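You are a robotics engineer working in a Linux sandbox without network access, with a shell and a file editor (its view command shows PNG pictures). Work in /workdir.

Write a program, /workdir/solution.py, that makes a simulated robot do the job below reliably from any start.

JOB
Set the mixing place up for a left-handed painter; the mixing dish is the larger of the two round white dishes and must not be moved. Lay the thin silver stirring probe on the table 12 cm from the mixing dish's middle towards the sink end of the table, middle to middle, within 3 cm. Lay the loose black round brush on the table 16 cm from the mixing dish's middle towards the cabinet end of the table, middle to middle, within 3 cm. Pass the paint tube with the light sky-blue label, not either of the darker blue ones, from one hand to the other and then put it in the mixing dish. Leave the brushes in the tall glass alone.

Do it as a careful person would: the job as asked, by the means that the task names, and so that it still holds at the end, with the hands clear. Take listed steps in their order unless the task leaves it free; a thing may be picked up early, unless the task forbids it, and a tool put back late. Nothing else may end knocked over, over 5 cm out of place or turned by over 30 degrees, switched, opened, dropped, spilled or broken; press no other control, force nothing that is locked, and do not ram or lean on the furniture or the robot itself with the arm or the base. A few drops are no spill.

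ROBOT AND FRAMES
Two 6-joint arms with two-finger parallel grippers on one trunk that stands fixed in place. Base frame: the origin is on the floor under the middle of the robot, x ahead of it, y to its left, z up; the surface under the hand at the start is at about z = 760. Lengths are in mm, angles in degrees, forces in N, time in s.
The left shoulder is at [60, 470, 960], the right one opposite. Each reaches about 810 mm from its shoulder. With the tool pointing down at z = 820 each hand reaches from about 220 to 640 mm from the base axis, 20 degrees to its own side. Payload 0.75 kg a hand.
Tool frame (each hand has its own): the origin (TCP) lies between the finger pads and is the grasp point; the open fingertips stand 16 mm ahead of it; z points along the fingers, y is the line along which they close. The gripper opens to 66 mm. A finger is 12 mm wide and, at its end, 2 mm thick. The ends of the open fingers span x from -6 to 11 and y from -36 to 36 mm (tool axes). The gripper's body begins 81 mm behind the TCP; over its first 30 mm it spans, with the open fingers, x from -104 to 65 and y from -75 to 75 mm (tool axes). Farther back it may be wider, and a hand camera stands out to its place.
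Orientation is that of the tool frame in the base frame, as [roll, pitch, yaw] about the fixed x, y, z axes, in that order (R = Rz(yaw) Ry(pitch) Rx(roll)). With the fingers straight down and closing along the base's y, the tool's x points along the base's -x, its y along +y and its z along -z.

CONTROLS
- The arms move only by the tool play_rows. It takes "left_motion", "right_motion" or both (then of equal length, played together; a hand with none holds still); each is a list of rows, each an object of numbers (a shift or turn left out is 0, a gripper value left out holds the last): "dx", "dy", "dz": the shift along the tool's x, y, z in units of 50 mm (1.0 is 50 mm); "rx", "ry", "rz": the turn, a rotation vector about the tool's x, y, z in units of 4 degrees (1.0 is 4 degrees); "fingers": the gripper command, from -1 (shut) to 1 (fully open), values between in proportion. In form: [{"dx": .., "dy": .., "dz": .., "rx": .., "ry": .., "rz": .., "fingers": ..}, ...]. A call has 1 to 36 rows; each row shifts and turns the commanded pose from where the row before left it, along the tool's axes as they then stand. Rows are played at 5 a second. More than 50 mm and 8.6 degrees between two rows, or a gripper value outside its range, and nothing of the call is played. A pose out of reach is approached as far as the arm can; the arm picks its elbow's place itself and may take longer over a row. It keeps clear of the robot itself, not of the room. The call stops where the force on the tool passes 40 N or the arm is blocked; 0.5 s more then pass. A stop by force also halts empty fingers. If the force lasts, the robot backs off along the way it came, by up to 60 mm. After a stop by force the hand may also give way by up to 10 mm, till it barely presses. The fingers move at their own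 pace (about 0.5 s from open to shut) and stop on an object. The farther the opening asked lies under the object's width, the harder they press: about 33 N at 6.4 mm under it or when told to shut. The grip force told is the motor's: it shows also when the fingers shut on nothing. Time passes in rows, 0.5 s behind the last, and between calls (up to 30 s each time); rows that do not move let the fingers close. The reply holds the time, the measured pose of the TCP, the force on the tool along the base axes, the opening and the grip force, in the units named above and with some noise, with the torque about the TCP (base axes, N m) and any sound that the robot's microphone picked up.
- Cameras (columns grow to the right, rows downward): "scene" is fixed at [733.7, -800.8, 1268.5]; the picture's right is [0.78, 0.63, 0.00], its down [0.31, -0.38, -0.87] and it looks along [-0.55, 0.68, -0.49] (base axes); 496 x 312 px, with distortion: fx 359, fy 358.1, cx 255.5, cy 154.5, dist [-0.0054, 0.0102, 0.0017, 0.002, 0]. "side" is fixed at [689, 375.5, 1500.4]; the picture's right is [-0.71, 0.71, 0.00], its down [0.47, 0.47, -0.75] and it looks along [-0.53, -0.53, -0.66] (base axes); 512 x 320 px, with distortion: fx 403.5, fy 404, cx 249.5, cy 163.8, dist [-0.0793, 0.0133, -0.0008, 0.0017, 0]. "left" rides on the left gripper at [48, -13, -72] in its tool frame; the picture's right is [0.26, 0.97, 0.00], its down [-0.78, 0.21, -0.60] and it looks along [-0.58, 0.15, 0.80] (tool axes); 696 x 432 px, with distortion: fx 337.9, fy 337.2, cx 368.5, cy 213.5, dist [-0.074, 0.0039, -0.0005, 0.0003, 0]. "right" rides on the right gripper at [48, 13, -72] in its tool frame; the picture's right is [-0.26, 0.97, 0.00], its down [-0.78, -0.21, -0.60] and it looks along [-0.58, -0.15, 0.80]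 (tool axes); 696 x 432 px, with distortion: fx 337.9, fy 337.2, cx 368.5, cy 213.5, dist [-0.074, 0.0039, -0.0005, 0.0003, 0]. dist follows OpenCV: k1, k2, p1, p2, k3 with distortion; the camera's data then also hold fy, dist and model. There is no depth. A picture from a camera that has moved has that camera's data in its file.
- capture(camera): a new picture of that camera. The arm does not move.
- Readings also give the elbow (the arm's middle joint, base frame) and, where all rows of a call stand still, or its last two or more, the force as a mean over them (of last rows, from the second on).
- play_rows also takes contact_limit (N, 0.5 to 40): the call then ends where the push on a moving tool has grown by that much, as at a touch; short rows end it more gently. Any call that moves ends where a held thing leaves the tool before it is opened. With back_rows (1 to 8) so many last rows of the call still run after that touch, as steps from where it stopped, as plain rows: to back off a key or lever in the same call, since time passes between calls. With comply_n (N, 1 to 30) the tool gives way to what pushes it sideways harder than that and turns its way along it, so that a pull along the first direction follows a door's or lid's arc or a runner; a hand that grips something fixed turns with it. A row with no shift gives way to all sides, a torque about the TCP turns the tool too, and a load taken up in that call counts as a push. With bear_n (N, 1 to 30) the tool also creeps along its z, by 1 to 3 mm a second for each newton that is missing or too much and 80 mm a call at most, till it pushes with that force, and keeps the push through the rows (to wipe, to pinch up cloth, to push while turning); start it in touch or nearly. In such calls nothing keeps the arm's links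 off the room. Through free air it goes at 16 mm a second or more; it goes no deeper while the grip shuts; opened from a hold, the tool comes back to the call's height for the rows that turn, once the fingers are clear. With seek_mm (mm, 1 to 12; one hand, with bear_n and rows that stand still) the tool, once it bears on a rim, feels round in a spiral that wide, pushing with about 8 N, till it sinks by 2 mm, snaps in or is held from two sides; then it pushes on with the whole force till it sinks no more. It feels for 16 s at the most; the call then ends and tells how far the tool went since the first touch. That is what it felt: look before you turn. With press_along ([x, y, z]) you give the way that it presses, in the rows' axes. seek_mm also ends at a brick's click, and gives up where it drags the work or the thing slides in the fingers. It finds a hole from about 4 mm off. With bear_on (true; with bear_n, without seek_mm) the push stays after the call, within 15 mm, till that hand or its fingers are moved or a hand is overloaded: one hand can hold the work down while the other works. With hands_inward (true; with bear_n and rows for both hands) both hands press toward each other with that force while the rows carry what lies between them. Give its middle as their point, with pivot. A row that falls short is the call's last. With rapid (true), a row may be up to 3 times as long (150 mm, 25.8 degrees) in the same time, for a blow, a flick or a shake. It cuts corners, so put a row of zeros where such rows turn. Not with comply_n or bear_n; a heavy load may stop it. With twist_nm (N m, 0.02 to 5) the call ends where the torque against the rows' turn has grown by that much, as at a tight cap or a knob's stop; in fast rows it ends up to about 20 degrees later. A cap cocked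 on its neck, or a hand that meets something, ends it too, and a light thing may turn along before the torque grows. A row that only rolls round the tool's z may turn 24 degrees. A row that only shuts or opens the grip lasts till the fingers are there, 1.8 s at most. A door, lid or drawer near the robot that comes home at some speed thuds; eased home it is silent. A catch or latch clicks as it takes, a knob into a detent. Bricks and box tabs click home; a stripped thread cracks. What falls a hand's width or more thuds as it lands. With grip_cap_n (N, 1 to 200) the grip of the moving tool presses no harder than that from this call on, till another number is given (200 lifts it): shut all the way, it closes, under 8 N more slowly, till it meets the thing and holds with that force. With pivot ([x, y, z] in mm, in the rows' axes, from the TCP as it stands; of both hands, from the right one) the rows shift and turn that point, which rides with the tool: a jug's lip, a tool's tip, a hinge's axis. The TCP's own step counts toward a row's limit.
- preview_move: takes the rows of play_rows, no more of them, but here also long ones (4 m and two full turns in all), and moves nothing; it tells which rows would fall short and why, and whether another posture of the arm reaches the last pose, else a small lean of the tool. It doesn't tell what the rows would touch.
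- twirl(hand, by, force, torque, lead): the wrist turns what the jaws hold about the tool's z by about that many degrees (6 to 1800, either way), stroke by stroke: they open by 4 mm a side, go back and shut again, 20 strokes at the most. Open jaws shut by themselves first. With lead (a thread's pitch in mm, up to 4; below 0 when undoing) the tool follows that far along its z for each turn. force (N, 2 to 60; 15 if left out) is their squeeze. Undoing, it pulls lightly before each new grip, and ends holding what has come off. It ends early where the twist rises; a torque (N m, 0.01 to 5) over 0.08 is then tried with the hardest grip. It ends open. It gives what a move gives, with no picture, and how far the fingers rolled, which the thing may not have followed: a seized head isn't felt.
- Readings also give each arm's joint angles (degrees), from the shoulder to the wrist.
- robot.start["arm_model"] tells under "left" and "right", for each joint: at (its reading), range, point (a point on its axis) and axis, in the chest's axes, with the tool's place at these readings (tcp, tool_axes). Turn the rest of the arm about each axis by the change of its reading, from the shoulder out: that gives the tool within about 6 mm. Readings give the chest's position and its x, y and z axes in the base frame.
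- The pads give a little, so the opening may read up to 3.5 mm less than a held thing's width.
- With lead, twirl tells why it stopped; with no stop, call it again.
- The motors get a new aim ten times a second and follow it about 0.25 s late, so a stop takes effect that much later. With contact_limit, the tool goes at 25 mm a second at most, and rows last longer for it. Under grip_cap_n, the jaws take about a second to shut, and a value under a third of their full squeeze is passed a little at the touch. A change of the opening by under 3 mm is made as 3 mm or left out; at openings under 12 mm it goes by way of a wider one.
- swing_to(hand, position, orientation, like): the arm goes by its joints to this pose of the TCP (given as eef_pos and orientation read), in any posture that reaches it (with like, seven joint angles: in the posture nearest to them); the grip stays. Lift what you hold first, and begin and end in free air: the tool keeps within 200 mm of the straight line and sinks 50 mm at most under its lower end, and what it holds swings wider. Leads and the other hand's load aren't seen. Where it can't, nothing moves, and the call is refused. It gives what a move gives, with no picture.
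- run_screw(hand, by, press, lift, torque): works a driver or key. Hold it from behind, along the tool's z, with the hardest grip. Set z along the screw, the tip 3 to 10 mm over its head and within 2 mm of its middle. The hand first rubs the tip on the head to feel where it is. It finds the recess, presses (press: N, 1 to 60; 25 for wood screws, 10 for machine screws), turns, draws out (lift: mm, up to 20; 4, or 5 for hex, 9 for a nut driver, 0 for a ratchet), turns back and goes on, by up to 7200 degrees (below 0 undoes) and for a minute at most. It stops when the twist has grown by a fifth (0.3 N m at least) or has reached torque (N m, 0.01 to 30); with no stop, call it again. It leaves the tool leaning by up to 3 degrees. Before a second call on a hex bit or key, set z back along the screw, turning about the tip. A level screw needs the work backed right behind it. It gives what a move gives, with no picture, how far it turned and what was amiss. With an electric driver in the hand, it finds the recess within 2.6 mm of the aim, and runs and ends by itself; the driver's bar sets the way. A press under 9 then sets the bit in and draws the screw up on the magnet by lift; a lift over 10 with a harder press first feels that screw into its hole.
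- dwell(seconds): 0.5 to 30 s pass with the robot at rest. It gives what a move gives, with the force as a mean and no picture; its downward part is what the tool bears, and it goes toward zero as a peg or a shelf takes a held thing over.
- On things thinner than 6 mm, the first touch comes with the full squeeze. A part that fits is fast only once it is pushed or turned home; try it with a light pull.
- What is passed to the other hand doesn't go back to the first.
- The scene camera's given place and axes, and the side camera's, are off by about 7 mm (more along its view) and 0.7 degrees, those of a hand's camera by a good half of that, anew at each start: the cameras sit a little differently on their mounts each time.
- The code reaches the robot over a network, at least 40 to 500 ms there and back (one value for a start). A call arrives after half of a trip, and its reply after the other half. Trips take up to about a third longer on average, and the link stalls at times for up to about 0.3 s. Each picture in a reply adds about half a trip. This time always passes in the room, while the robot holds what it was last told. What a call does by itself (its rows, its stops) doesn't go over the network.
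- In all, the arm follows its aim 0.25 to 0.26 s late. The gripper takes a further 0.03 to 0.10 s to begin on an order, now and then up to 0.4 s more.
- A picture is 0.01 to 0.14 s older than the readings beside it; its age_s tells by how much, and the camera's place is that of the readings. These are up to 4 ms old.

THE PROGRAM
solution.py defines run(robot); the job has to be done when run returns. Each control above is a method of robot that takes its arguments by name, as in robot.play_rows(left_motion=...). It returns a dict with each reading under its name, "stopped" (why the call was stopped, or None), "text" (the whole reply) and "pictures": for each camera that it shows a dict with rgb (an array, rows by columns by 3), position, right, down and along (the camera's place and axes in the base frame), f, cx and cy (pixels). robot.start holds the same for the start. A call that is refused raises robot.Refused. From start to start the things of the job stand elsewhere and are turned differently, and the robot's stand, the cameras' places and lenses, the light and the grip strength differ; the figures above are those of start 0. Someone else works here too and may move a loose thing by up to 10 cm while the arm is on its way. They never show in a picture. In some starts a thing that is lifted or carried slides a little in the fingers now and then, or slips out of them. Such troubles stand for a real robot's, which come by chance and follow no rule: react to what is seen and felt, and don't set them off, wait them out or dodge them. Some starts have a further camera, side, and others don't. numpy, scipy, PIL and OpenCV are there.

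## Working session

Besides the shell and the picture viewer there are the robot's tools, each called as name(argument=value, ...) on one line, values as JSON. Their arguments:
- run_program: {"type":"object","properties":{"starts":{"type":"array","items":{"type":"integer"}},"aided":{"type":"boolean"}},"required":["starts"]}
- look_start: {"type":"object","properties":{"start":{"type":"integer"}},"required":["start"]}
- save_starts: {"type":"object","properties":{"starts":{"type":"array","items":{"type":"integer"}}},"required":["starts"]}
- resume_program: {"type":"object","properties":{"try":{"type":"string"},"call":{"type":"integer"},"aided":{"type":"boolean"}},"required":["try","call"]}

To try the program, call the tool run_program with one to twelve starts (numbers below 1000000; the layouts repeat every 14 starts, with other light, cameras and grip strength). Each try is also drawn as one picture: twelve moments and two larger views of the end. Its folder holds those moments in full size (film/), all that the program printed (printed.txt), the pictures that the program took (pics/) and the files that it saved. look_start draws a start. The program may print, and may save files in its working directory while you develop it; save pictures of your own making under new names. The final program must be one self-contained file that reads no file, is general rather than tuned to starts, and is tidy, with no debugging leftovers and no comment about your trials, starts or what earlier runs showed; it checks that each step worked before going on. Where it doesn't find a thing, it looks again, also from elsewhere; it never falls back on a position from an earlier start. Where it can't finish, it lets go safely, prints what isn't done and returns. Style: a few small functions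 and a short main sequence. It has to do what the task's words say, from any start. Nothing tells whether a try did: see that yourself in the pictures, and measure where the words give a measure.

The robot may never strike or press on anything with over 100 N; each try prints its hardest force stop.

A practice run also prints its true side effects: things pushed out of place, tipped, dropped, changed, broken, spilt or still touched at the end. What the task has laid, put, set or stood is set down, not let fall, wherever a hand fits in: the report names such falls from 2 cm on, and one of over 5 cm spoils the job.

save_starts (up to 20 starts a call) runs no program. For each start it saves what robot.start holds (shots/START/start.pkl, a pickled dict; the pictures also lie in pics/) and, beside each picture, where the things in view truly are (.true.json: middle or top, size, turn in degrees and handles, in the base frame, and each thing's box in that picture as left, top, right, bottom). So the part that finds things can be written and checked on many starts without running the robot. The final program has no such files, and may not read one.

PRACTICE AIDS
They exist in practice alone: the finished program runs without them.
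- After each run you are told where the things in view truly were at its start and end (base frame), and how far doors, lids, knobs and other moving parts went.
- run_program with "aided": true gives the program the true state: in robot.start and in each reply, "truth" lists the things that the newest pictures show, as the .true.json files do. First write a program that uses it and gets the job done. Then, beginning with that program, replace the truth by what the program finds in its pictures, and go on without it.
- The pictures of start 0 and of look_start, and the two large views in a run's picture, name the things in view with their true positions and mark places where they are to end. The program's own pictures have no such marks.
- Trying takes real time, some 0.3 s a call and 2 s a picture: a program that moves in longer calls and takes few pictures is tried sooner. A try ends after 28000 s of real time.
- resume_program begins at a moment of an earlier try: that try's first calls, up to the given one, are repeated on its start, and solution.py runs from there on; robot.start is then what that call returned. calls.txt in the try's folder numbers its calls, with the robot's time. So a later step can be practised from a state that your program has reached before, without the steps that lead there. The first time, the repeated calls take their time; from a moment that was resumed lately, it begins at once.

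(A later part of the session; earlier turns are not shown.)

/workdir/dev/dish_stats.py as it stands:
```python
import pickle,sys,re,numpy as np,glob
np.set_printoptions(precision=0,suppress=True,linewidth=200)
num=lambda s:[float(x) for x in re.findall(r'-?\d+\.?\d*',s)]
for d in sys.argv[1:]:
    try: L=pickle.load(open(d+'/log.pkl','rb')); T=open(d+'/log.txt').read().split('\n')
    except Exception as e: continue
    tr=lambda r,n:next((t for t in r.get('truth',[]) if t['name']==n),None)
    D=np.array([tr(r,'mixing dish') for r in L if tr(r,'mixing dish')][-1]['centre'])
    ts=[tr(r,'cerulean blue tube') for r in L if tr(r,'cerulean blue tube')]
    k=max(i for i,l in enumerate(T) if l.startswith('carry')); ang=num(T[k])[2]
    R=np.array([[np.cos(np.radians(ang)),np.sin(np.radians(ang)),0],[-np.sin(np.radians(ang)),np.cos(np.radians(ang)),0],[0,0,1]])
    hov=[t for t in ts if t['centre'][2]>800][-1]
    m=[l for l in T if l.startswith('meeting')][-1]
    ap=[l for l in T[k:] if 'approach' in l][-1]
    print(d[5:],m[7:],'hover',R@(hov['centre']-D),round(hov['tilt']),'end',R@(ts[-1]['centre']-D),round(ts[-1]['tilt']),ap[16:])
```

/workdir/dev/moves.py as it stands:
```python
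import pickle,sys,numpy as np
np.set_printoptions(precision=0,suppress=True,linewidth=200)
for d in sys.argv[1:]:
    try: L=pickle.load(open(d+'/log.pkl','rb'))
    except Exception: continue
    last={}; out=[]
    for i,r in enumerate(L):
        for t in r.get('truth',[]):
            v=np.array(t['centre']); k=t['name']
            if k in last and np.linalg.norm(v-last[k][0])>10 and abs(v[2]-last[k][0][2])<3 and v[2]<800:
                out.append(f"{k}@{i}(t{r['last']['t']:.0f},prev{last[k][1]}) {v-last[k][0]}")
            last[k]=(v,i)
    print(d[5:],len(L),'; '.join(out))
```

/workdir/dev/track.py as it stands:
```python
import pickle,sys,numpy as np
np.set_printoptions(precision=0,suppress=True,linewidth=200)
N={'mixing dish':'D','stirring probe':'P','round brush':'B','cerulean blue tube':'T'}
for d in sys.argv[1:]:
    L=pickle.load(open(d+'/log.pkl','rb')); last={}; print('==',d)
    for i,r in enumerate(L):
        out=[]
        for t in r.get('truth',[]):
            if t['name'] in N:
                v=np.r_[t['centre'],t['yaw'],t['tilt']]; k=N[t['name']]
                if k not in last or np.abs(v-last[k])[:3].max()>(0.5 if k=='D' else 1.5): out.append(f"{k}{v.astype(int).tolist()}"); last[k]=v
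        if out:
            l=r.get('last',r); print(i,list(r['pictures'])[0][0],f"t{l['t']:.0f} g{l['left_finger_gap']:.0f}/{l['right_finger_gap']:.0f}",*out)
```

View /workdir/view/sheet.png

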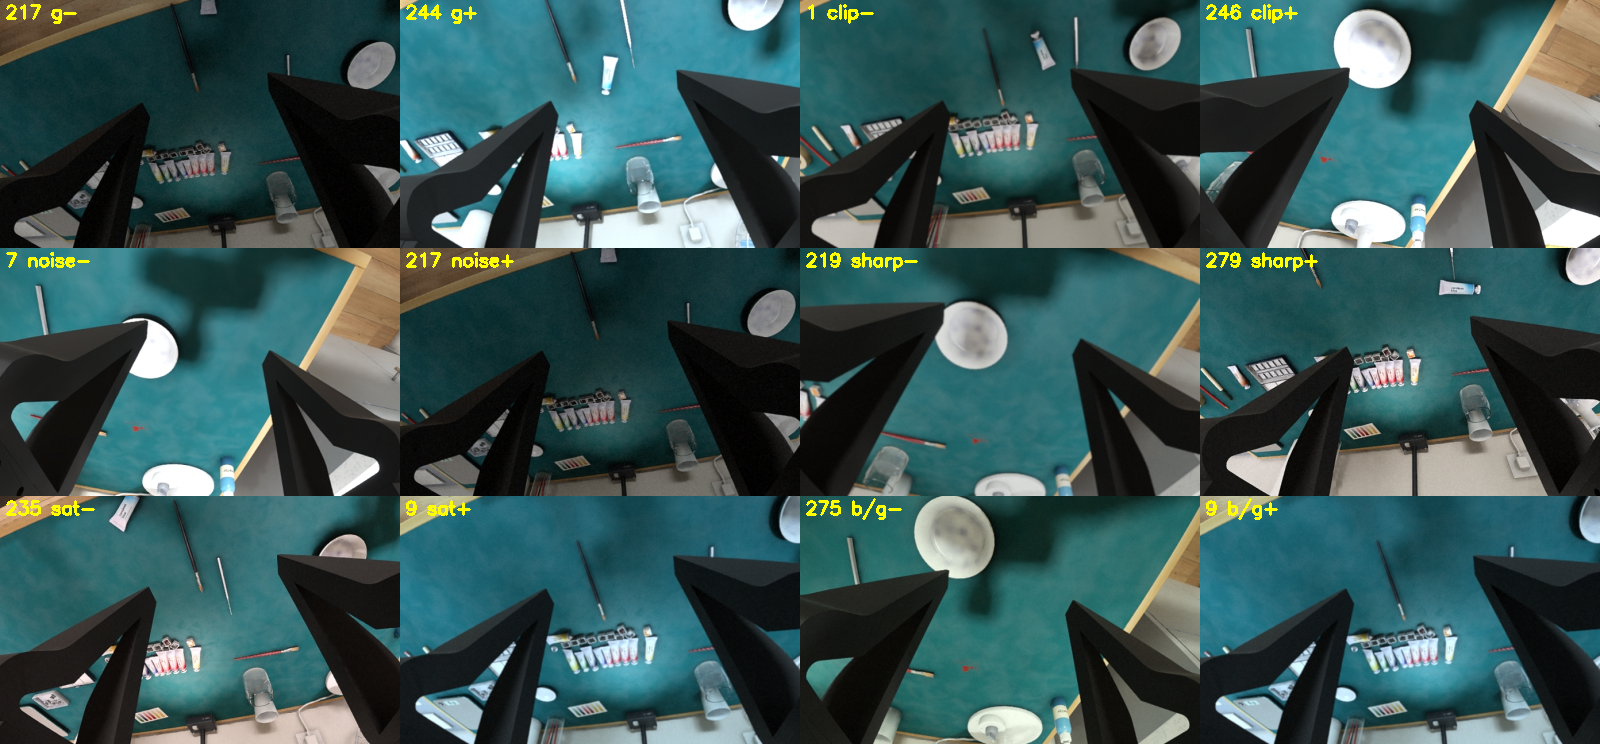

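run_program(starts=[217,244,246,219,235,275,209,203,253,102], aided=true)

```text
start 217: the program ran to its end; ended at 297 s after 182 calls; force stops 0; side effects: none; picture: runs/019_start217/film.png
truly, at the start (base frame, mm): stirring probe middle [475.0, -252.0, 764.0], turned 0.0 degrees; painting table middle [650.0, -550.0, 380.0], turned -90.0 degrees; round brush middle [355.0, -450.0, 764.0], turned 0.0 degrees; cerulean blue tube middle [259.0, -382.0, 768.0], turned 79.0 degrees; mixing dish middle [464.0, -80.0, 773.0], turned -90.0 degrees; cerulean blue tube cap middle [223.0, -375.0, 770.0], turned 79.0 degrees; sponge middle [620.0, 347.0, 926.0]; mister button middle [745.0, 140.0, 871.0], slid to -0.0 (shut 0.0, open 6.0); mister pump head middle [745.0, 140.0, 813.0], turned -90.0 degrees; quinacridone gold half pan middle [598.0, -490.0, 765.0], turned 12.0 degrees; water mister middle [745.0, 140.0, 808.0], turned -90.0 degrees; arylide yellow deep half pan middle [617.0, -433.0, 765.0], turned 4.0 degrees; quinacridone burnt orange half pan middle [614.0, -475.0, 765.0], turned -55.0 degrees
truly, at the end (base frame, mm): stirring probe middle [462.0, 41.0, 763.0], turned 0.0 degrees; painting table middle [650.0, -550.0, 380.0], turned -90.0 degrees; round brush middle [463.0, -243.0, 764.0], turned -1.0 degrees; cerulean blue tube middle [463.0, -77.0, 777.0], turned -143.0 degrees; mixing dish middle [462.0, -77.0, 773.0], turned -89.0 degrees; sponge middle [620.0, 347.0, 926.0]; arylide yellow deep half pan middle [617.0, -433.0, 765.0], turned 4.0 degrees; quinacridone gold half pan middle [598.0, -490.0, 765.0], turned 12.0 degrees; cerulean blue tube cap middle [440.0, -48.0, 780.0], turned -143.0 degrees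; flat brush middle [716.0, -250.0, 764.0], turned 88.0 degrees; water jar middle [800.0, -290.0, 802.0], turned -90.0 degrees; mister button middle [745.0, 140.0, 871.0], slid to -0.0 (shut 0.0, open 6.0); mister pump head middle [745.0, 140.0, 813.0], turned -90.0 degrees
truly, parts that move: mister button slides from 0 (shut) to 6 (open) mm: -0 at the start, -0 to -0 on the way, -0 at the end; fan speed dial turns from 0 (shut) to 120 (open) degrees: 0 at the start, 0 to 0 on the way, 0 at the end
round brush: the round brush is no longer where it was
The mixing place is set up.
cpu 66 pics 45 calls 137 t 297.4

start 244: the program ran to its end; ended at 287 s after 205 calls; force stops 0; side effects: none; picture: runs/019_start244/film.png
truly, at the start (base frame, mm): stirring probe middle [379.0, -201.0, 764.0], turned 0.0 degrees; painting table middle [600.0, -500.0, 380.0], turned -90.0 degrees; round brush middle [363.0, -330.0, 764.0], turned 0.0 degrees; cerulean blue tube middle [450.0, -258.0, 768.0], turned -112.0 degrees; mixing dish middle [365.0, 30.0, 773.0], turned -90.0 degrees; cerulean blue tube cap middle [485.0, -272.0, 770.0], turned -112.0 degrees; sponge middle [570.0, 397.0, 926.0]; mister button middle [695.0, 190.0, 871.0], slid to -0.0 (shut 0.0, open 6.0); arylide yellow deep half pan middle [567.0, -383.0, 765.0], turned 4.0 degrees; mister pump head middle [695.0, 190.0, 813.0], turned -90.0 degrees; quinacridone burnt orange half pan middle [564.0, -425.0, 765.0], turned -56.0 degrees; water mister middle [695.0, 190.0, 808.0], turned -90.0 degrees; arylide yellow deep tube middle [624.0, -387.0, 768.0], turned -105.0 degrees
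truly, at the end (base frame, mm): stirring probe middle [456.0, 115.0, 763.0], turned 0.0 degrees; painting table middle [600.0, -500.0, 380.0], turned -90.0 degrees; round brush middle [449.0, -164.0, 764.0], turned 0.0 degrees; cerulean blue tube middle [453.0, 1.0, 776.0], turned 40.0 degrees; mixing dish middle [456.0, -2.0, 773.0], turned -89.0 degrees; sponge middle [570.0, 397.0, 926.0]; naphthol red half pan middle [558.0, -470.0, 765.0], turned -92.0 degrees; mister button middle [695.0, 190.0, 871.0], slid to -0.0 (shut 0.0, open 6.0); alizarin crimson half pan middle [558.0, -491.0, 765.0], turned -91.0 degrees; quinacridone red tube middle [614.0, -450.0, 768.0], turned -97.0 degrees; mister pump head middle [695.0, 190.0, 813.0], turned -90.0 degrees; naphthol red tube middle [612.0, -473.0, 768.0], turned -96.0 degrees; ultramarine blue half pan middle [557.0, -518.0, 765.0], turned -84.0 degrees; cerulean blue tube cap middle [477.0, -28.0, 773.0], turned 40.0 degrees; flat brush middle [666.0, -200.0, 764.0], turned 88.0 degrees; french ultramarine half pan middle [553.0, -542.0, 765.0], turned -84.0 degrees
truly, parts that move: mister button slides from 0 (shut) to 6 (open) mm: -0 at the start, -0 to -0 on the way, -0 at the end; fan speed dial turns from 0 (shut) to 120 (open) degrees: 0 at the start, 0 to 0 on the way, 0 at the end
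stirring probe: the mixing dish has been moved
The mixing place is set up.
cpu 64 pics 46 calls 159 t 287.0

start 246: the program ran to its end; ended at 236 s after 165 calls; force stops 0; side effects: none; picture: runs/019_start246/film.png
truly, at the start (base frame, mm): stirring probe middle [464.0, -165.0, 764.0], turned 0.0 degrees; painting table middle [600.0, -500.0, 380.0], turned -90.0 degrees; round brush middle [455.0, -315.0, 764.0], turned 0.0 degrees; cerulean blue tube middle [325.0, -292.0, 768.0], turned -155.0 degrees; mixing dish middle [374.0, 24.0, 773.0], turned -90.0 degrees; cerulean blue tube cap middle [341.0, -325.0, 770.0], turned -155.0 degrees; arylide yellow deep half pan middle [567.0, -383.0, 765.0], turned 4.0 degrees; quinacridone gold half pan middle [548.0, -440.0, 765.0], turned 12.0 degrees; quinacridone burnt orange half pan middle [564.0, -425.0, 765.0], turned -56.0 degrees; quinacridone red half pan middle [566.0, -451.0, 765.0], turned -98.0 degrees; naphthol red half pan middle [558.0, -470.0, 765.0], turned -92.0 degrees; alizarin crimson half pan middle [558.0, -491.0, 765.0], turned -91.0 degrees; arylide yellow deep tube middle [624.0, -387.0, 768.0], turned -105.0 degrees; quinacridone burnt orange tube middle [617.0, -428.0, 768.0], turned -97.0 degrees; quinacridone red tube middle [614.0, -450.0, 768.0], turned -97.0 degrees; ultramarine blue half pan middle [557.0, -518.0, 765.0], turned -84.0 degrees
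truly, at the end (base frame, mm): stirring probe middle [376.0, 145.0, 763.0], turned -1.0 degrees; painting table middle [600.0, -500.0, 380.0], turned -90.0 degrees; round brush middle [373.0, -138.0, 764.0], turned 0.0 degrees; cerulean blue tube middle [374.0, 23.0, 777.0], turned 35.0 degrees; mixing dish middle [376.0, 22.0, 773.0], turned -90.0 degrees; sponge middle [570.0, 397.0, 926.0]; arylide yellow deep half pan middle [567.0, -383.0, 765.0], turned 4.0 degrees; quinacridone gold half pan middle [548.0, -440.0, 765.0], turned 12.0 degrees; quinacridone burnt orange half pan middle [564.0, -425.0, 765.0], turned -56.0 degrees; cerulean blue tube cap middle [395.0, -8.0, 778.0], turned 35.0 degrees; quinacridone red half pan middle [566.0, -451.0, 765.0], turned -98.0 degrees; naphthol red half pan middle [558.0, -470.0, 765.0], turned -92.0 degrees; mister button middle [695.0, 190.0, 871.0], slid to -0.0 (shut 0.0, open 6.0); alizarin crimson half pan middle [558.0, -491.0, 765.0], turned -91.0 degrees; mister pump head middle [695.0, 190.0, 813.0], turned -90.0 degrees; arylide yellow deep tube middle [624.0, -387.0, 768.0], turned -105.0 degrees
truly, parts that move: mister button slides from 0 (shut) to 6 (open) mm: -0 at the start, -0 to -0 on the way, -0 at the end
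The mixing place is set up.
cpu 52 pics 40 calls 125 t 235.9

start 219: the program ran to its end; ended at 248 s after 171 calls; force stops 0; side effects: none; picture: runs/019_start219/film.png
truly, at the start (base frame, mm): stirring probe middle [471.0, -238.0, 764.0], turned 0.0 degrees; painting table middle [600.0, -500.0, 380.0], turned -90.0 degrees; round brush middle [423.0, -471.0, 764.0], turned 0.0 degrees; cerulean blue tube middle [228.0, -363.0, 768.0], turned 123.0 degrees; mixing dish middle [371.0, -80.0, 773.0], turned -90.0 degrees; cerulean blue tube cap middle [197.0, -383.0, 770.0], turned 123.0 degrees; quinacridone gold half pan middle [548.0, -440.0, 765.0], turned 12.0 degrees; quinacridone burnt orange half pan middle [564.0, -425.0, 765.0], turned -55.0 degrees; arylide yellow deep half pan middle [567.0, -383.0, 765.0], turned 4.0 degrees; naphthol red half pan middle [558.0, -470.0, 765.0], turned -92.0 degrees; quinacridone red half pan middle [566.0, -450.0, 765.0], turned -98.0 degrees; alizarin crimson half pan middle [558.0, -491.0, 765.0], turned -91.0 degrees; ultramarine blue half pan middle [557.0, -518.0, 765.0], turned -84.0 degrees; french ultramarine half pan middle [553.0, -542.0, 765.0], turned -84.0 degrees; quinacridone gold tube middle [534.0, -594.0, 766.0], turned 3.0 degrees; sap green half pan middle [555.0, -562.0, 765.0], turned -92.0 degrees
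truly, at the end (base frame, mm): stirring probe middle [371.0, 41.0, 763.0], turned 0.0 degrees; painting table middle [600.0, -500.0, 380.0], turned -90.0 degrees; round brush middle [368.0, -241.0, 764.0], turned 1.0 degrees; cerulean blue tube middle [373.0, -82.0, 776.0], turned -153.0 degrees; mixing dish middle [371.0, -80.0, 773.0], turned -90.0 degrees; quinacridone gold half pan middle [548.0, -440.0, 765.0], turned 12.0 degrees; arylide yellow deep half pan middle [567.0, -383.0, 765.0], turned 4.0 degrees; sponge middle [570.0, 397.0, 926.0]; quinacridone burnt orange half pan middle [564.0, -425.0, 765.0], turned -55.0 degrees; quinacridone red half pan middle [566.0, -450.0, 765.0], turned -98.0 degrees; naphthol red half pan middle [558.0, -470.0, 765.0], turned -92.0 degrees; alizarin crimson half pan middle [558.0, -491.0, 765.0], turned -91.0 degrees; ultramarine blue half pan middle [557.0, -518.0, 765.0], turned -84.0 degrees; french ultramarine half pan middle [553.0, -542.0, 765.0], turned -84.0 degrees; arylide yellow deep tube middle [624.0, -386.0, 768.0], turned -105.0 degrees; quinacridone burnt orange tube middle [617.0, -428.0, 768.0], turned -97.0 degrees
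truly, parts that move: mister button slides from 0 (shut) to 6 (open) mm: -0 at the start, -0 to -0 on the way, -0 at the end; fan speed dial turns from 0 (shut) to 120 (open) degrees: 0 at the start, 0 to 0 on the way, 0 at the end
The mixing place is set up.
cpu 56 pics 40 calls 131 t 247.8

start 235: the program ran to its end; ended at 283 s after 168 calls; force stops 0; side effects: none; picture: runs/019_start235/film.png
truly, at the start (base frame, mm): stirring probe middle [443.0, -167.0, 764.0], turned 0.0 degrees; painting table middle [600.0, -400.0, 380.0], turned -90.0 degrees; round brush middle [350.0, -217.0, 764.0], turned 0.0 degrees; cerulean blue tube middle [249.0, -298.0, 768.0], turned 35.0 degrees; mixing dish middle [435.0, 69.0, 773.0], turned -90.0 degrees; cerulean blue tube cap middle [227.0, -268.0, 770.0], turned 35.0 degrees; mister button middle [695.0, 290.0, 871.0], slid to -0.0 (shut 0.0, open 6.0); mister pump head middle [695.0, 290.0, 813.0], turned -90.0 degrees; water mister middle [695.0, 290.0, 808.0], turned -90.0 degrees; sponge middle [570.0, 497.0, 926.0]; flat brush middle [666.0, -100.0, 764.0], turned 88.0 degrees; arylide yellow deep half pan middle [567.0, -283.0, 765.0], turned 4.0 degrees; quinacridone gold half pan middle [548.0, -340.0, 765.0], turned 12.0 degrees; quinacridone burnt orange half pan middle [564.0, -325.0, 765.0], turned -56.0 degrees; fan vanes middle [823.0, 165.0, 1025.0], turned to 0.0 degrees (shut 0.0, open 180.0); quinacridone red half pan middle [566.0, -351.0, 765.0], turned -98.0 degrees
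truly, at the end (base frame, mm): stirring probe middle [434.0, 188.0, 763.0], turned 0.0 degrees; painting table middle [600.0, -400.0, 380.0], turned -90.0 degrees; round brush middle [437.0, -92.0, 764.0], turned 0.0 degrees; cerulean blue tube middle [438.0, 66.0, 776.0], turned -135.0 degrees; mixing dish middle [435.0, 69.0, 773.0], turned -90.0 degrees; sponge middle [570.0, 497.0, 926.0]; cerulean blue tube cap middle [412.0, 93.0, 773.0], turned -135.0 degrees; mister button middle [695.0, 290.0, 871.0], slid to -0.0 (shut 0.0, open 6.0); mister pump head middle [695.0, 290.0, 813.0], turned -90.0 degrees; quinacridone gold half pan middle [548.0, -340.0, 765.0], turned 12.0 degrees; quinacridone burnt orange half pan middle [564.0, -325.0, 765.0], turned -56.0 degrees; arylide yellow deep half pan middle [567.0, -283.0, 765.0], turned 4.0 degrees; naphthol red half pan middle [558.0, -370.0, 765.0], turned -92.0 degrees; quinacridone red half pan middle [566.0, -351.0, 765.0], turned -98.0 degrees; water mister middle [695.0, 290.0, 808.0], turned -90.0 degrees; alizarin crimson half pan middle [558.0, -391.0, 765.0], turned -91.0 degrees
truly, parts that move: mister button slides from 0 (shut) to 6 (open) mm: -0 at the start, -0 to -0 on the way, -0 at the end; fan vanes turns from 0 (shut) to 180 (open) degrees: 0 at the start, 0 to 0 on the way, 0 at the end; palette tin lid turns from 0 (shut) to 182 (open) degrees: 182 at the start, 182 to 182 on the way, 182 at the end
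The mixing place is set up.
cpu 51 pics 40 calls 128 t 283.3

start 275: the program ran to its end; ended at 270 s after 188 calls; force stops 0; side effects: none; picture: runs/019_start275/film.png
truly, at the start (base frame, mm): stirring probe middle [471.0, -238.0, 764.0], turned 0.0 degrees; painting table middle [600.0, -500.0, 380.0], turned -90.0 degrees; round brush middle [423.0, -471.0, 764.0], turned 0.0 degrees; cerulean blue tube middle [228.0, -363.0, 768.0], turned 123.0 degrees; mixing dish middle [371.0, -80.0, 773.0], turned -90.0 degrees; cerulean blue tube cap middle [197.0, -383.0, 770.0], turned 123.0 degrees; mister button middle [695.0, 190.0, 871.0], slid to -0.0 (shut 0.0, open 6.0); mister pump head middle [695.0, 190.0, 813.0], turned -90.0 degrees; flat brush middle [666.0, -200.0, 764.0], turned 88.0 degrees; quinacridone gold half pan middle [548.0, -440.0, 765.0], turned 12.0 degrees; water mister middle [695.0, 190.0, 808.0], turned -90.0 degrees; naphthol red half pan middle [558.0, -470.0, 765.0], turned -92.0 degrees; quinacridone burnt orange half pan middle [564.0, -425.0, 765.0], turned -56.0 degrees; alizarin crimson half pan middle [558.0, -491.0, 765.0], turned -91.0 degrees; quinacridone red half pan middle [566.0, -451.0, 765.0], turned -98.0 degrees; arylide yellow deep half pan middle [567.0, -383.0, 765.0], turned 4.0 degrees
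truly, at the end (base frame, mm): stirring probe middle [367.0, 43.0, 763.0], turned 1.0 degrees; painting table middle [600.0, -500.0, 380.0], turned -90.0 degrees; round brush middle [372.0, -241.0, 764.0], turned 0.0 degrees; cerulean blue tube middle [373.0, -79.0, 777.0], turned -152.0 degrees; mixing dish middle [371.0, -80.0, 773.0], turned -90.0 degrees; quinacridone gold half pan middle [548.0, -440.0, 765.0], turned 12.0 degrees; arylide yellow deep half pan middle [567.0, -383.0, 765.0], turned 4.0 degrees; sponge middle [570.0, 397.0, 926.0]; quinacridone burnt orange half pan middle [564.0, -425.0, 765.0], turned -56.0 degrees; quinacridone red half pan middle [566.0, -451.0, 765.0], turned -98.0 degrees; naphthol red half pan middle [558.0, -470.0, 765.0], turned -92.0 degrees; alizarin crimson half pan middle [558.0, -491.0, 765.0], turned -91.0 degrees; ultramarine blue half pan middle [557.0, -518.0, 765.0], turned -84.0 degrees; french ultramarine half pan middle [553.0, -542.0, 765.0], turned -84.0 degrees; cerulean blue tube cap middle [356.0, -47.0, 780.0], turned -152.0 degrees; arylide yellow deep tube middle [624.0, -387.0, 768.0], turned -105.0 degrees
truly, parts that move: mister button slides from 0 (shut) to 6 (open) mm: -0 at the start, -0 to -0 on the way, -0 at the end; fan speed dial turns from 0 (shut) to 120 (open) degrees: 0 at the start, 0 to 0 on the way, 0 at the end; fan vanes turns from 0 (shut) to 180 (open) degrees: 0 at the start, 0 to 0 on the way, 0 at the end
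stirring probe: the left hand was stopped: stopped in row 3 (left hand): the held thing left the tool; the commanded pose is now the measured one
The mixing place is set up.
cpu 59 pics 42 calls 146 t 269.7

start 209: the program ran to its end; ended at 282 s after 170 calls; force stops 0; side effects: none; picture: runs/019_start209/film.png
truly, at the start (base frame, mm): stirring probe middle [397.0, -260.0, 764.0], turned 0.0 degrees; painting table middle [650.0, -500.0, 380.0], turned -90.0 degrees; round brush middle [330.0, -523.0, 764.0], turned 0.0 degrees; cerulean blue tube middle [484.0, -254.0, 768.0], turned -14.0 degrees; mixing dish middle [468.0, -2.0, 773.0], turned -90.0 degrees; cerulean blue tube cap middle [493.0, -218.0, 770.0], turned -14.0 degrees; quinacridone gold half pan middle [598.0, -440.0, 765.0], turned 12.0 degrees; naphthol red half pan middle [608.0, -470.0, 765.0], turned -92.0 degrees; quinacridone burnt orange half pan middle [614.0, -425.0, 765.0], turned -56.0 degrees; quinacridone red half pan middle [616.0, -451.0, 765.0], turned -98.0 degrees; alizarin crimson half pan middle [608.0, -491.0, 765.0], turned -91.0 degrees; arylide yellow deep half pan middle [617.0, -383.0, 765.0], turned 4.0 degrees; ultramarine blue half pan middle [607.0, -518.0, 765.0], turned -84.0 degrees; french ultramarine half pan middle [603.0, -542.0, 765.0], turned -84.0 degrees; quinacridone gold tube middle [584.0, -594.0, 766.0], turned 3.0 degrees; sap green half pan middle [605.0, -562.0, 765.0], turned -92.0 degrees
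truly, at the end (base frame, mm): stirring probe middle [466.0, 118.0, 763.0], turned 179.0 degrees; painting table middle [650.0, -500.0, 380.0], turned -90.0 degrees; round brush middle [465.0, -164.0, 764.0], turned -1.0 degrees; cerulean blue tube middle [467.0, 2.0, 776.0], turned 41.0 degrees; mixing dish middle [468.0, -2.0, 773.0], turned -90.0 degrees; sponge middle [620.0, 397.0, 926.0]; arylide yellow deep half pan middle [617.0, -383.0, 765.0], turned 4.0 degrees; quinacridone gold half pan middle [598.0, -440.0, 765.0], turned 12.0 degrees; quinacridone burnt orange half pan middle [614.0, -425.0, 765.0], turned -56.0 degrees; quinacridone red half pan middle [616.0, -451.0, 765.0], turned -98.0 degrees; naphthol red half pan middle [608.0, -470.0, 765.0], turned -92.0 degrees; alizarin crimson half pan middle [608.0, -491.0, 765.0], turned -91.0 degrees; arylide yellow deep tube middle [674.0, -387.0, 768.0], turned -105.0 degrees; mister button middle [745.0, 190.0, 871.0], slid to -0.0 (shut 0.0, open 6.0); quinacridone burnt orange tube middle [667.0, -428.0, 768.0], turned -97.0 degrees; cerulean blue tube cap middle [491.0, -26.0, 773.0], turned 41.0 degrees
truly, parts that move: mister button slides from 0 (shut) to 6 (open) mm: -0 at the start, -0 to -0 on the way, -0 at the end
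The mixing place is set up.
cpu 55 pics 40 calls 130 t 282.3

start 203: the program ran to its end; ended at 305 s after 175 calls; force stops 0; side effects: none; picture: runs/019_start203/film.png
truly, at the start (base frame, mm): stirring probe middle [475.0, -252.0, 764.0], turned 0.0 degrees; painting table middle [650.0, -550.0, 380.0], turned -90.0 degrees; round brush middle [355.0, -450.0, 764.0], turned 0.0 degrees; cerulean blue tube middle [259.0, -383.0, 768.0], turned 79.0 degrees; mixing dish middle [464.0, -80.0, 773.0], turned -90.0 degrees; cerulean blue tube cap middle [223.0, -375.0, 770.0], turned 79.0 degrees; quinacridone gold half pan middle [598.0, -490.0, 765.0], turned 12.0 degrees; arylide yellow deep half pan middle [617.0, -433.0, 765.0], turned 4.0 degrees; quinacridone burnt orange half pan middle [614.0, -475.0, 765.0], turned -56.0 degrees; quinacridone red half pan middle [616.0, -501.0, 765.0], turned -98.0 degrees; naphthol red half pan middle [608.0, -520.0, 765.0], turned -92.0 degrees; alizarin crimson half pan middle [608.0, -541.0, 765.0], turned -91.0 degrees
truly, at the end (base frame, mm): stirring probe middle [463.0, 42.0, 763.0], turned 1.0 degrees; painting table middle [650.0, -550.0, 380.0], turned -90.0 degrees; round brush middle [463.0, -242.0, 764.0], turned 0.0 degrees; cerulean blue tube middle [467.0, -80.0, 777.0], turned -143.0 degrees; mixing dish middle [464.0, -80.0, 773.0], turned -90.0 degrees; sponge middle [620.0, 347.0, 926.0]; arylide yellow deep half pan middle [617.0, -433.0, 765.0], turned 4.0 degrees; quinacridone gold half pan middle [598.0, -490.0, 765.0], turned 12.0 degrees; quinacridone burnt orange half pan middle [614.0, -475.0, 765.0], turned -56.0 degrees; quinacridone red half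 pan middle [616.0, -501.0, 765.0], turned -98.0 degrees; naphthol red half pan middle [608.0, -520.0, 765.0], turned -92.0 degrees; arylide yellow deep tube middle [674.0, -437.0, 768.0], turned -105.0 degrees; alizarin crimson half pan middle [608.0, -541.0, 765.0], turned -91.0 degrees; quinacridone burnt orange tube middle [667.0, -478.0, 768.0], turned -97.0 degrees; quinacridone red tube middle [664.0, -500.0, 768.0], turned -97.0 degrees; ultramarine blue half pan middle [607.0, -568.0, 765.0], turned -84.0 degrees
truly, parts that move: mister button slides from 0 (shut) to 6 (open) mm: -0 at the start, -0 to -0 on the way, -0 at the end
stirring probe: the stirring probe is no longer where it was
The mixing place is set up.
cpu 56 pics 42 calls 133 t 304.9

start 253: the program ran to its end; ended at 320 s after 190 calls; force stops 0; side effects: none; picture: runs/019_start253/film.png
truly, at the start (base frame, mm): stirring probe middle [423.0, -211.0, 764.0], turned 0.0 degrees; painting table middle [600.0, -450.0, 380.0], turned -90.0 degrees; round brush middle [431.0, -389.0, 764.0], turned 0.0 degrees; cerulean blue tube middle [406.0, -281.0, 768.0], turned 106.0 degrees; mixing dish middle [429.0, -56.0, 773.0], turned -90.0 degrees; cerulean blue tube cap middle [370.0, -292.0, 770.0], turned 106.0 degrees; quinacridone gold half pan middle [548.0, -390.0, 765.0], turned 12.0 degrees; naphthol red half pan middle [558.0, -420.0, 765.0], turned -92.0 degrees; quinacridone burnt orange half pan middle [564.0, -375.0, 765.0], turned -56.0 degrees; alizarin crimson half pan middle [558.0, -441.0, 765.0], turned -91.0 degrees; quinacridone red half pan middle [566.0, -401.0, 765.0], turned -98.0 degrees; arylide yellow deep half pan middle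 [567.0, -333.0, 765.0], turned 4.0 degrees; ultramarine blue half pan middle [557.0, -468.0, 765.0], turned -84.0 degrees; french ultramarine half pan middle [553.0, -492.0, 765.0], turned -84.0 degrees; quinacridone gold tube middle [534.0, -544.0, 766.0], turned 3.0 degrees; sap green half pan middle [555.0, -512.0, 765.0], turned -92.0 degrees
truly, at the end (base frame, mm): stirring probe middle [427.0, 67.0, 763.0], turned 0.0 degrees; painting table middle [600.0, -450.0, 380.0], turned -90.0 degrees; round brush middle [426.0, -217.0, 764.0], turned 1.0 degrees; cerulean blue tube middle [428.0, -55.0, 777.0], turned 2.0 degrees; mixing dish middle [429.0, -56.0, 773.0], turned -90.0 degrees; quinacridone gold half pan middle [548.0, -390.0, 765.0], turned 12.0 degrees; arylide yellow deep half pan middle [567.0, -333.0, 765.0], turned 4.0 degrees; quinacridone burnt orange half pan middle [564.0, -375.0, 765.0], turned -56.0 degrees; sponge middle [570.0, 447.0, 926.0]; quinacridone red half pan middle [566.0, -401.0, 765.0], turned -98.0 degrees; naphthol red half pan middle [558.0, -420.0, 765.0], turned -92.0 degrees; alizarin crimson half pan middle [558.0, -441.0, 765.0], turned -91.0 degrees; cerulean blue tube cap middle [429.0, -92.0, 778.0], turned 2.0 degrees; ultramarine blue half pan middle [557.0, -468.0, 765.0], turned -84.0 degrees; quinacridone burnt orange tube middle [617.0, -378.0, 768.0], turned -97.0 degrees; arylide yellow deep tube middle [624.0, -337.0, 768.0], turned -105.0 degrees
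truly, parts that move: mister button slides from 0 (shut) to 6 (open) mm: -0 at the start, -0 to -0 on the way, -0 at the end
sky-blue tube: the sky-blue tube slipped out
The mixing place is set up.
cpu 63 pics 45 calls 145 t 320.0

start 102: the program ran to its end; ended at 231 s after 165 calls; force stops 0; side effects: none; picture: runs/019_start102/film.png
truly, at the start (base frame, mm): stirring probe middle [411.0, -276.0, 764.0], turned 0.0 degrees; painting table middle [600.0, -500.0, 380.0], turned -90.0 degrees; round brush middle [372.0, -516.0, 764.0], turned 0.0 degrees; cerulean blue tube middle [375.0, -444.0, 768.0], turned 176.0 degrees; mixing dish middle [476.0, 36.0, 773.0], turned -90.0 degrees; cerulean blue tube cap middle [372.0, -481.0, 770.0], turned 176.0 degrees; quinacridone gold half pan middle [548.0, -440.0, 765.0], turned 12.0 degrees; arylide yellow deep half pan middle [567.0, -383.0, 765.0], turned 4.0 degrees; quinacridone burnt orange half pan middle [564.0, -425.0, 765.0], turned -56.0 degrees; quinacridone red half pan middle [566.0, -451.0, 765.0], turned -98.0 degrees; naphthol red half pan middle [558.0, -470.0, 765.0], turned -92.0 degrees; alizarin crimson half pan middle [558.0, -491.0, 765.0], turned -91.0 degrees; ultramarine blue half pan middle [557.0, -518.0, 765.0], turned -84.0 degrees; arylide yellow deep tube middle [624.0, -387.0, 768.0], turned -105.0 degrees; quinacridone burnt orange tube middle [617.0, -428.0, 768.0], turned -97.0 degrees; quinacridone red tube middle [614.0, -450.0, 768.0], turned -97.0 degrees
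truly, at the end (base frame, mm): stirring probe middle [477.0, 157.0, 763.0], turned 0.0 degrees; painting table middle [600.0, -500.0, 380.0], turned -90.0 degrees; round brush middle [475.0, -125.0, 764.0], turned 0.0 degrees; cerulean blue tube middle [476.0, 40.0, 777.0], turned 45.0 degrees; mixing dish middle [476.0, 36.0, 773.0], turned -90.0 degrees; sponge middle [570.0, 397.0, 926.0]; mister button middle [695.0, 190.0, 871.0], slid to -0.0 (shut 0.0, open 6.0); mister pump head middle [695.0, 190.0, 813.0], turned -90.0 degrees; arylide yellow deep half pan middle [567.0, -383.0, 765.0], turned 4.0 degrees; quinacridone gold half pan middle [548.0, -440.0, 765.0], turned 12.0 degrees; quinacridone burnt orange half pan middle [564.0, -425.0, 765.0], turned -56.0 degrees; water mister middle [695.0, 190.0, 808.0], turned -90.0 degrees; quinacridone red half pan middle [566.0, -451.0, 765.0], turned -98.0 degrees; arylide yellow deep tube middle [624.0, -387.0, 768.0], turned -105.0 degrees; naphthol red half pan middle [558.0, -470.0, 765.0], turned -92.0 degrees; quinacridone burnt orange tube middle [617.0, -428.0, 768.0], turned -97.0 degrees
truly, parts that move: mister button slides from 0 (shut) to 6 (open) mm: -0 at the start, -0 to -0 on the way, -0 at the end; fan speed dial turns from 0 (shut) to 120 (open) degrees: 0 at the start, 0 to 0 on the way, 0 at the end
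The mixing place is set up.
cpu 51 pics 40 calls 125 t 231.1
```

```bash
cd /workdir; python dev/moves.py runs/019_*; for s in 217 244 246 219 235 275 209 203 253 102; do echo "$s: $(grep -h '== tube' runs/019_start$s/log.txt | awk '{printf "%d ", $NF}') | close $(grep -h '^close' runs/019_start$s/log.txt | awk '{printf "%s ", $(NF-1)}') | loc $(grep -h '^locate' runs/019_start$s/log.txt | awk '{printf "%s%s ", substr($2,1,2),$(NF-1)}')"; done; python dev/meet_stats.py runs/019_* | cut -c1-150; python dev/dish_stats.py runs/019_* | cut -c1-130
```

```text
019_start102 41 
019_start203 43 stirring probe@11(t52,prev10) [39. 50. -1.]
019_start209 41 
019_start217 46 round brush@22(t128,prev21) [  2. -45.   0.]; round brush@23(t138,prev22) [ -5. -29.   0.]
019_start219 41 
019_start235 41 
019_start244 47 mixing dish@16(t83,prev15) [20. -7.  0.]; mixing dish@17(t92,prev16) [ 71. -25.   0.]; stirring probe@20(t107,prev19) [-28.  -1.   0.]
019_start246 41 
019_start253 46 
019_start275 43 
217: 116  | close 0.19 0.26 0.02 0.19 0.13  | loc st0.11 st0.27 st0.06 ro0.14 st0.06 ro1.01 ro1.01 ro1.01 st0.07 ro0.14 sk0.2 st0.05 ro0.15 mi0.12 
244: 221  | close 0.17 0.1 0.15 0.11 0.25  | loc st0.08 st0.1 st0.13 st0.1 ro0.12 st0.09 ro0.22 sk0.13 st0.09 ro0.19 mi0.14 
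246: 254  | close 0.22 0.12 0.14 0.13  | loc st0.12 st0.08 st0.14 ro0.13 st0.13 ro0.12 sk0.09 st0.13 ro0.13 mi0.08 
219: 189  | close 0.19 0.14 0.13 0.15  | loc st0.13 st0.14 st0.07 ro0.15 st0.08 ro0.16 sk0.13 st0.07 ro0.14 mi0.08 
235: 255  | close 0.17 0.13 0.11 0.23  | loc st0.11 st0.06 st0.12 ro0.15 st0.11 ro0.16 sk0.21 st0.12 ro0.15 mi0.13 
275: 211  | close 0.21 0.13 0.22 0.13 0.15  | loc st0.13 st0.13 st0.06 st0.07 ro0.16 st0.06 ro0.15 sk0.13 st0.07 ro0.14 mi0.07 
209: 175  | close 0.29 0.31 0.17 0.11  | loc st0.2 st0.22 st0.07 ro0.26 st0.08 ro0.14 sk0.09 st0.09 ro0.16 mi0.09 
203: 169  | close 0.01 0.16 0.39 0.11 0.1  | loc st0.09 st1.0 st0.06 st0.08 ro0.15 st0.08 ro0.14 sk0.17 st0.07 ro0.15 mi0.08 
253: 0 356  | close 0.22 0.2 0.14 0.12 0.33  | loc st0.1 st0.09 st0.09 ro0.16 st0.08 ro0.17 sk0.1 st0.09 ro0.16 mi0.03 sk0.67 st0.09 ro0.16 mi0.07 
102: 240  | close 0.19 0.31 0.12 0.17  | loc st0.12 st0.1 st0.09 ro0.18 st0.09 ro0.1 sk0.06 st0.09 ro0.1 mi0.09 
019_start102 right meeting 370 -50 0 12 25 (16, 180, 0, 0) | truth-est [-1.1  1.8  1.4] off [-3.1  2.4] tilt 165 gap left 19.5 ['left [-2.4  2.9  4.2]
019_start203 right meeting 330 -50 0 24 39 (-18, 180, 0, 0) | truth-est [-0.2 -0.9 -2.1] off [-2.  -2.9] tilt 20 gap left 18.1 ['left [-2.1  0.8 -0. ]
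019_start209 right meeting 370 -90 0 12 25 (16, 0, 0, 0) | truth-est [-3.1  3.9  2.9] off [1.8 5.2] tilt 164 gap left 18.8 ['left [-0.5  4.3  3. ]', '
019_start217 right meeting 330 -50 0 24 39 (-18, 180, 0, 0) | truth-est [-2.3 -0.5 -0.3] off [-2.9 -2.9] tilt 20 gap left 18.2 ['left [ 0.6 -1.5 -2.4]
019_start219 right meeting 490 -50 0 12 25 (-18, 180, 0, 0) | truth-est [-0.4  1.8 -0.9] off [-2.3 -3.9] tilt 7 gap left 17.0 ['left [-6.2  2.1  3.5]'
019_start235 right meeting 290 -50 0 12 25 (-18, 0, 0, 0) | truth-est [-3.6 -2.8 -5.9] off [1.5 0.9] tilt 8 gap left 18.1 ['left [-4.3  2.1  7.3]', 'r
019_start244 right meeting 370 -90 0 12 25 (16, 0, 0, 0) | truth-est [-1.7  2.6  6.7] off [-0.5  0. ] tilt 165 gap left 18.7 ['left [-2.8  0.5 -1.1]',
019_start246 right meeting 290 -50 0 12 25 (16, 180, 0, 0) | truth-est [-2.7  0.7  1.1] off [7.9 0. ] tilt 163 gap left 21.4 ['left [ 0.7 -0.6  0.9]',
019_start253 left meeting 290 -50 0 12 25 (16, 180, 0, 0) | truth-est [-1.4 -0.8 -4.4] off [-1.  -1.7] tilt 163 gap left 0.0 ['left [ 1.5 -2.6  0. ]',
019_start275 right meeting 490 -50 0 12 25 (-18, 180, 0, 0) | truth-est [-1.9  1.7 -2.3] off [-2.2 -4.3] tilt 7 gap left 16.8 ['left [ 3.5  0.1 -0.1]'
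019_start102  370 -50 0 12 25 (16, 180, 0, 0) hover [ 1.  1. 46.] 92 end [-3.  3.  4.] 92  [ 0.6  0.7 -0.7] [-0.9  1.5  5. ]
019_start203  330 -50 0 24 39 (-18, 180, 0, 0) hover [ 1.  0. 46.] 91 end [-2. -2.  4.] 88  [ 4.2 -1.2  4.4] [ 4.5 -4.6  5.2]
019_start209  370 -90 0 12 25 (16, 0, 0, 0) hover [-4.  2. 50.] 92 end [-4.  2.  3.] 95  [ 0.2  1.5 -2. ] [-9.3 12.5  5.5]
019_start217  330 -50 0 24 39 (-18, 180, 0, 0) hover [-4. -3. 50.] 95 end [-1. -1.  4.] 86  [-1.   1.5 -1.4] [-4.   7.8  6.3]
019_start219  490 -50 0 12 25 (-18, 180, 0, 0) hover [ 4.  1. 45.] 95 end [-3. -1.  3.] 92  [ 0.5 -3.2  3.1] [-1.7  1.4  3.5]
019_start235  290 -50 0 12 25 (-18, 0, 0, 0) hover [-5. -4. 40.] 94 end [-4. -0.  3.] 95  [-0.5  0.7  0.6] [-1.2  3.4  5.3]
019_start244  370 -90 0 12 25 (16, 0, 0, 0) hover [-7.  2. 42.] 93 end [-4. -0.  3.] 95  [-1.8  1.8 -2.9] [-9.1 11.7  5.1]
019_start246  290 -50 0 12 25 (16, 180, 0, 0) hover [-2.  0. 40.] 94 end [-2. -1.  4.] 89  [-0.9 -0.7  0.2] [-1.1  1.8  5.3]
019_start253  290 -50 0 12 25 (16, 180, 0, 0) hover [ 5.  1. 48.] 84 end [-1. -1.  4.] 87  [ 0.2  3.  -0. ] [-1.8  1.5  4.9]
019_start275  490 -50 0 12 25 (-18, 180, 0, 0) hover [-2.  1. 46.] 90 end [-0. -2.  4.] 85  [-0.2 -0.8  0.6] [ 2.3 -5.3  5.8]
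```

```bash
cd /workdir; python dev/track.py runs/019_start253 runs/019_start275 runs/019_start217; grep -n -A22 "^pick right sky" runs/019_start253/log.txt | cut -c1-150 | head -48; head -6 runs/019_start217/log.txt | cut -c1-150; grep -B6 -A6 "no longer" runs/019_start217/log.txt | cut -c1-150
```

```text
== runs/019_start253
0 s t0 g66/66 P[423, -211, 764, 0, 0] B[431, -389, 764, 0, 1] T[406, -281, 768, 106, 86] D[429, -56, 773, -90, 0]
12 r t63 g66/5 P[423, -210, 835, -1, 0]
13 r t70 g66/5 P[328, 1, 796, 15, 0]
15 r t84 g66/66 P[328, -3, 763, 16, 30]
17 l t105 g6/66 P[328, -2, 835, 16, 30]
18 l t110 g6/66 P[427, 67, 796, 0, 31]
20 l t124 g66/66 P[427, 67, 763, 0, 30]
23 r t147 g66/6 B[429, -392, 835, 0, 10]
24 r t152 g66/6 B[433, -215, 801, 0, 10]
26 l t171 g66/66 B[426, -217, 764, 1, 18]
30 r t200 g66/19 T[403, -280, 839, 104, 86]
31 r t209 g66/19 T[289, -49, 922, -169, 163]
33 l t220 g66/19 T[287, -50, 920, -169, 163]
35 l t241 g66/66 T[321, -69, 768, 36, 85]
40 l t281 g22/66 T[322, -67, 837, 35, 84]
41 l t285 g22/66 T[430, -61, 821, 4, 84]
43 l t301 g66/66 T[428, -55, 777, 2, 87]
== runs/019_start275
0 s t0 g66/66 P[471, -238, 764, 0, 0] B[423, -471, 764, 0, 1] T[228, -363, 768, 123, 86] D[371, -80, 773, -90, 0]
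12 r t55 g66/5 P[468, -239, 834, 0, 0]
13 r t61 g66/5 P[330, 7, 802, 1, 0]
15 r t77 g66/66 P[330, 6, 763, 1, 30]
19 l t115 g6/66 P[328, 5, 833, -4, 90]
20 l t119 g6/66 P[366, 41, 796, 1, 90]
22 l t130 g66/66 P[367, 43, 763, 1, 90]
25 r t151 g66/6 B[420, -472, 834, 0, 1]
26 r t155 g66/6 B[376, -237, 801, 0, 2]
28 l t172 g66/66 B[372, -241, 764, 0, 1]
32 r t197 g66/22 T[226, -365, 838, 125, 85]
33 r t205 g66/22 T[492, -44, 922, -2, 7]
34 l t211 g66/22 T[491, -44, 920, -2, 8]
36 l t218 g66/22 T[491, -44, 918, -2, 8]
37 l t235 g17/66 T[496, -49, 872, -139, 93]
38 l t239 g16/66 T[371, -82, 819, -150, 90]
40 l t253 g66/66 T[373, -79, 777, -152, 85]
== runs/019_start217
0 s t0 g66/66 P[475, -252, 764, 0, 0] B[355, -450, 764, 0, 1] T[259, -382, 768, 79, 86] D[464, -80, 773, -90, 0]
12 r t56 g66/5 P[473, -255, 835, 0, 0]
13 r t63 g66/5 P[330, 4, 802, 60, 1]
15 r t75 g66/66 P[329, -1, 763, 60, 30]
17 l t94 g6/66 P[328, 0, 838, 61, 30]
18 l t99 g6/66 P[464, 41, 797, 0, 30]
20 l t116 g66/66 P[462, 41, 763, 0, 30]
22 r t128 g66/66 B[357, -495, 764, -18, 168]
23 l t138 g66/66 B[352, -524, 764, -40, 38]
28 r t174 g66/6 B[345, -523, 835, -41, 53]
29 r t178 g66/6 B[468, -240, 802, 0, 53]
31 l t196 g66/66 B[463, -243, 764, -1, 54]
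35 r t222 g66/23 T[254, -384, 839, 79, 86]
36 r t229 g66/22 T[332, -49, 923, 0, 20]
40 l t261 g18/66 T[333, -48, 856, -151, 93]
41 l t266 g18/66 T[467, -78, 823, -142, 95]
43 l t280 g66/66 T[463, -77, 777, -143, 86] D[462, -77, 773, -89, 0]
59:pick right sky-blue tube (16, 180, 0, 0) 0.0
60-close [0.7 0.8] -0.84 0.12 1.0
61-   approach right [4.2 4.  1.5] [ 1.1 -1.4  5.9]
62-   eased [4.2 4.3 1.3] [ 0.6 -0.8  3.1]
63-gap 18.9 33.2
64-   lift [ 3.9  1.8 11.5]
65-gap right 18.9
66-meeting 290 -50 0 12 25 (16, 180, 0, 0)
67-gap right 18.9
68-held [289.4 -49.9 926.4] [ 0.  -0.2 -1. ]
69-   approach left [ 2.  -0.8  0.1] [-5.9 11.3  3.4]
70-   eased [ 2.3 -1.3  0.2] [-0.9  2.8  4.1]
71-stopped right stopped in row 1 (left hand): the held thing left the tool; the commanded pose is now the measured one [287.5 -61.7 910.8]
72-gap left 0.0
73->>> sky-blue tube: the sky-blue tube slipped out
74-locate stirring probe [427.5  65.4] -0.04 0.09 1.0
75-== rod stirring probe [-1.3  1.4]
76-locate round brush [ 425.6 -218. ] 0.0 0.16 1.0
77-== rod round brush [-3.2 -2.1]
78-locate mixing dish [428.1 -57.9] -178.79 0.03 1.0
79-== tube sky 0.0
80-locate sky-blue tube [345.  -68.9] -0.05 0.67 0.55
81-  find (array([323.8, -72.6]), -54) [(0.23, 1.0), (0.65, 1.0), (-0.0, 0.13), (0.19, 0.13), (0.09, 0.11), (1.18, 1.0)]
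mount left [ 0.6 -1.5 -2.4]
mount right [1.1 3.5 1.8]
survey mixing dish (array([461., -84.]), -180) [0.22, 0.22, 1.11, 1.11, 1.11, 1.11]
survey stirring probe (array([ 471.5, -255.5]), 0) [0.13, 0.21, 0.23, 0.13, 0.12, 0.22]
survey round brush (array([ 350.3, -451.5]), -1) [0.13, 0.3, 0.29, 0.14, 0.42, 0.63]
survey sky-blue tube (array([ 252.9, -383.7]), 169) [0.26, 0.75, 1.11, 1.11, 1.11, 1.11]
locate stirring probe [462.6  37.7] -0.01 0.06 1.0
== rod stirring probe [0.2 1.4]
locate round brush [ 352.3 -451. ] -0.42 0.14 1.0
== rod round brush [-110.  -207.3]
pick right round brush (5, 0, 0, 0) 0.0
close [-108.5   64.3] 6.63 0.02 0.08
>>> round brush: the round brush is no longer where it was
locate stirring probe [462.6  37.7] -0.01 0.06 1.0
== rod stirring probe [0.2 1.4]
locate round brush [ 357.3 -440.9] -7.63 1.01 1.0
  find None [(0.23, 0.77), (0.48, 0.82), (0.48, 0.92), (0.23, 0.77), (0.1, 0.19), (0.08, 0.08)]
locate round brush [ 357.1 -440.9] -7.61 1.01 1.0
  find None [(0.23, 0.8), (0.47, 0.84), (0.47, 0.66), (0.29, 0.14), (0.11, 0.18), (0.27, 0.13)]
```

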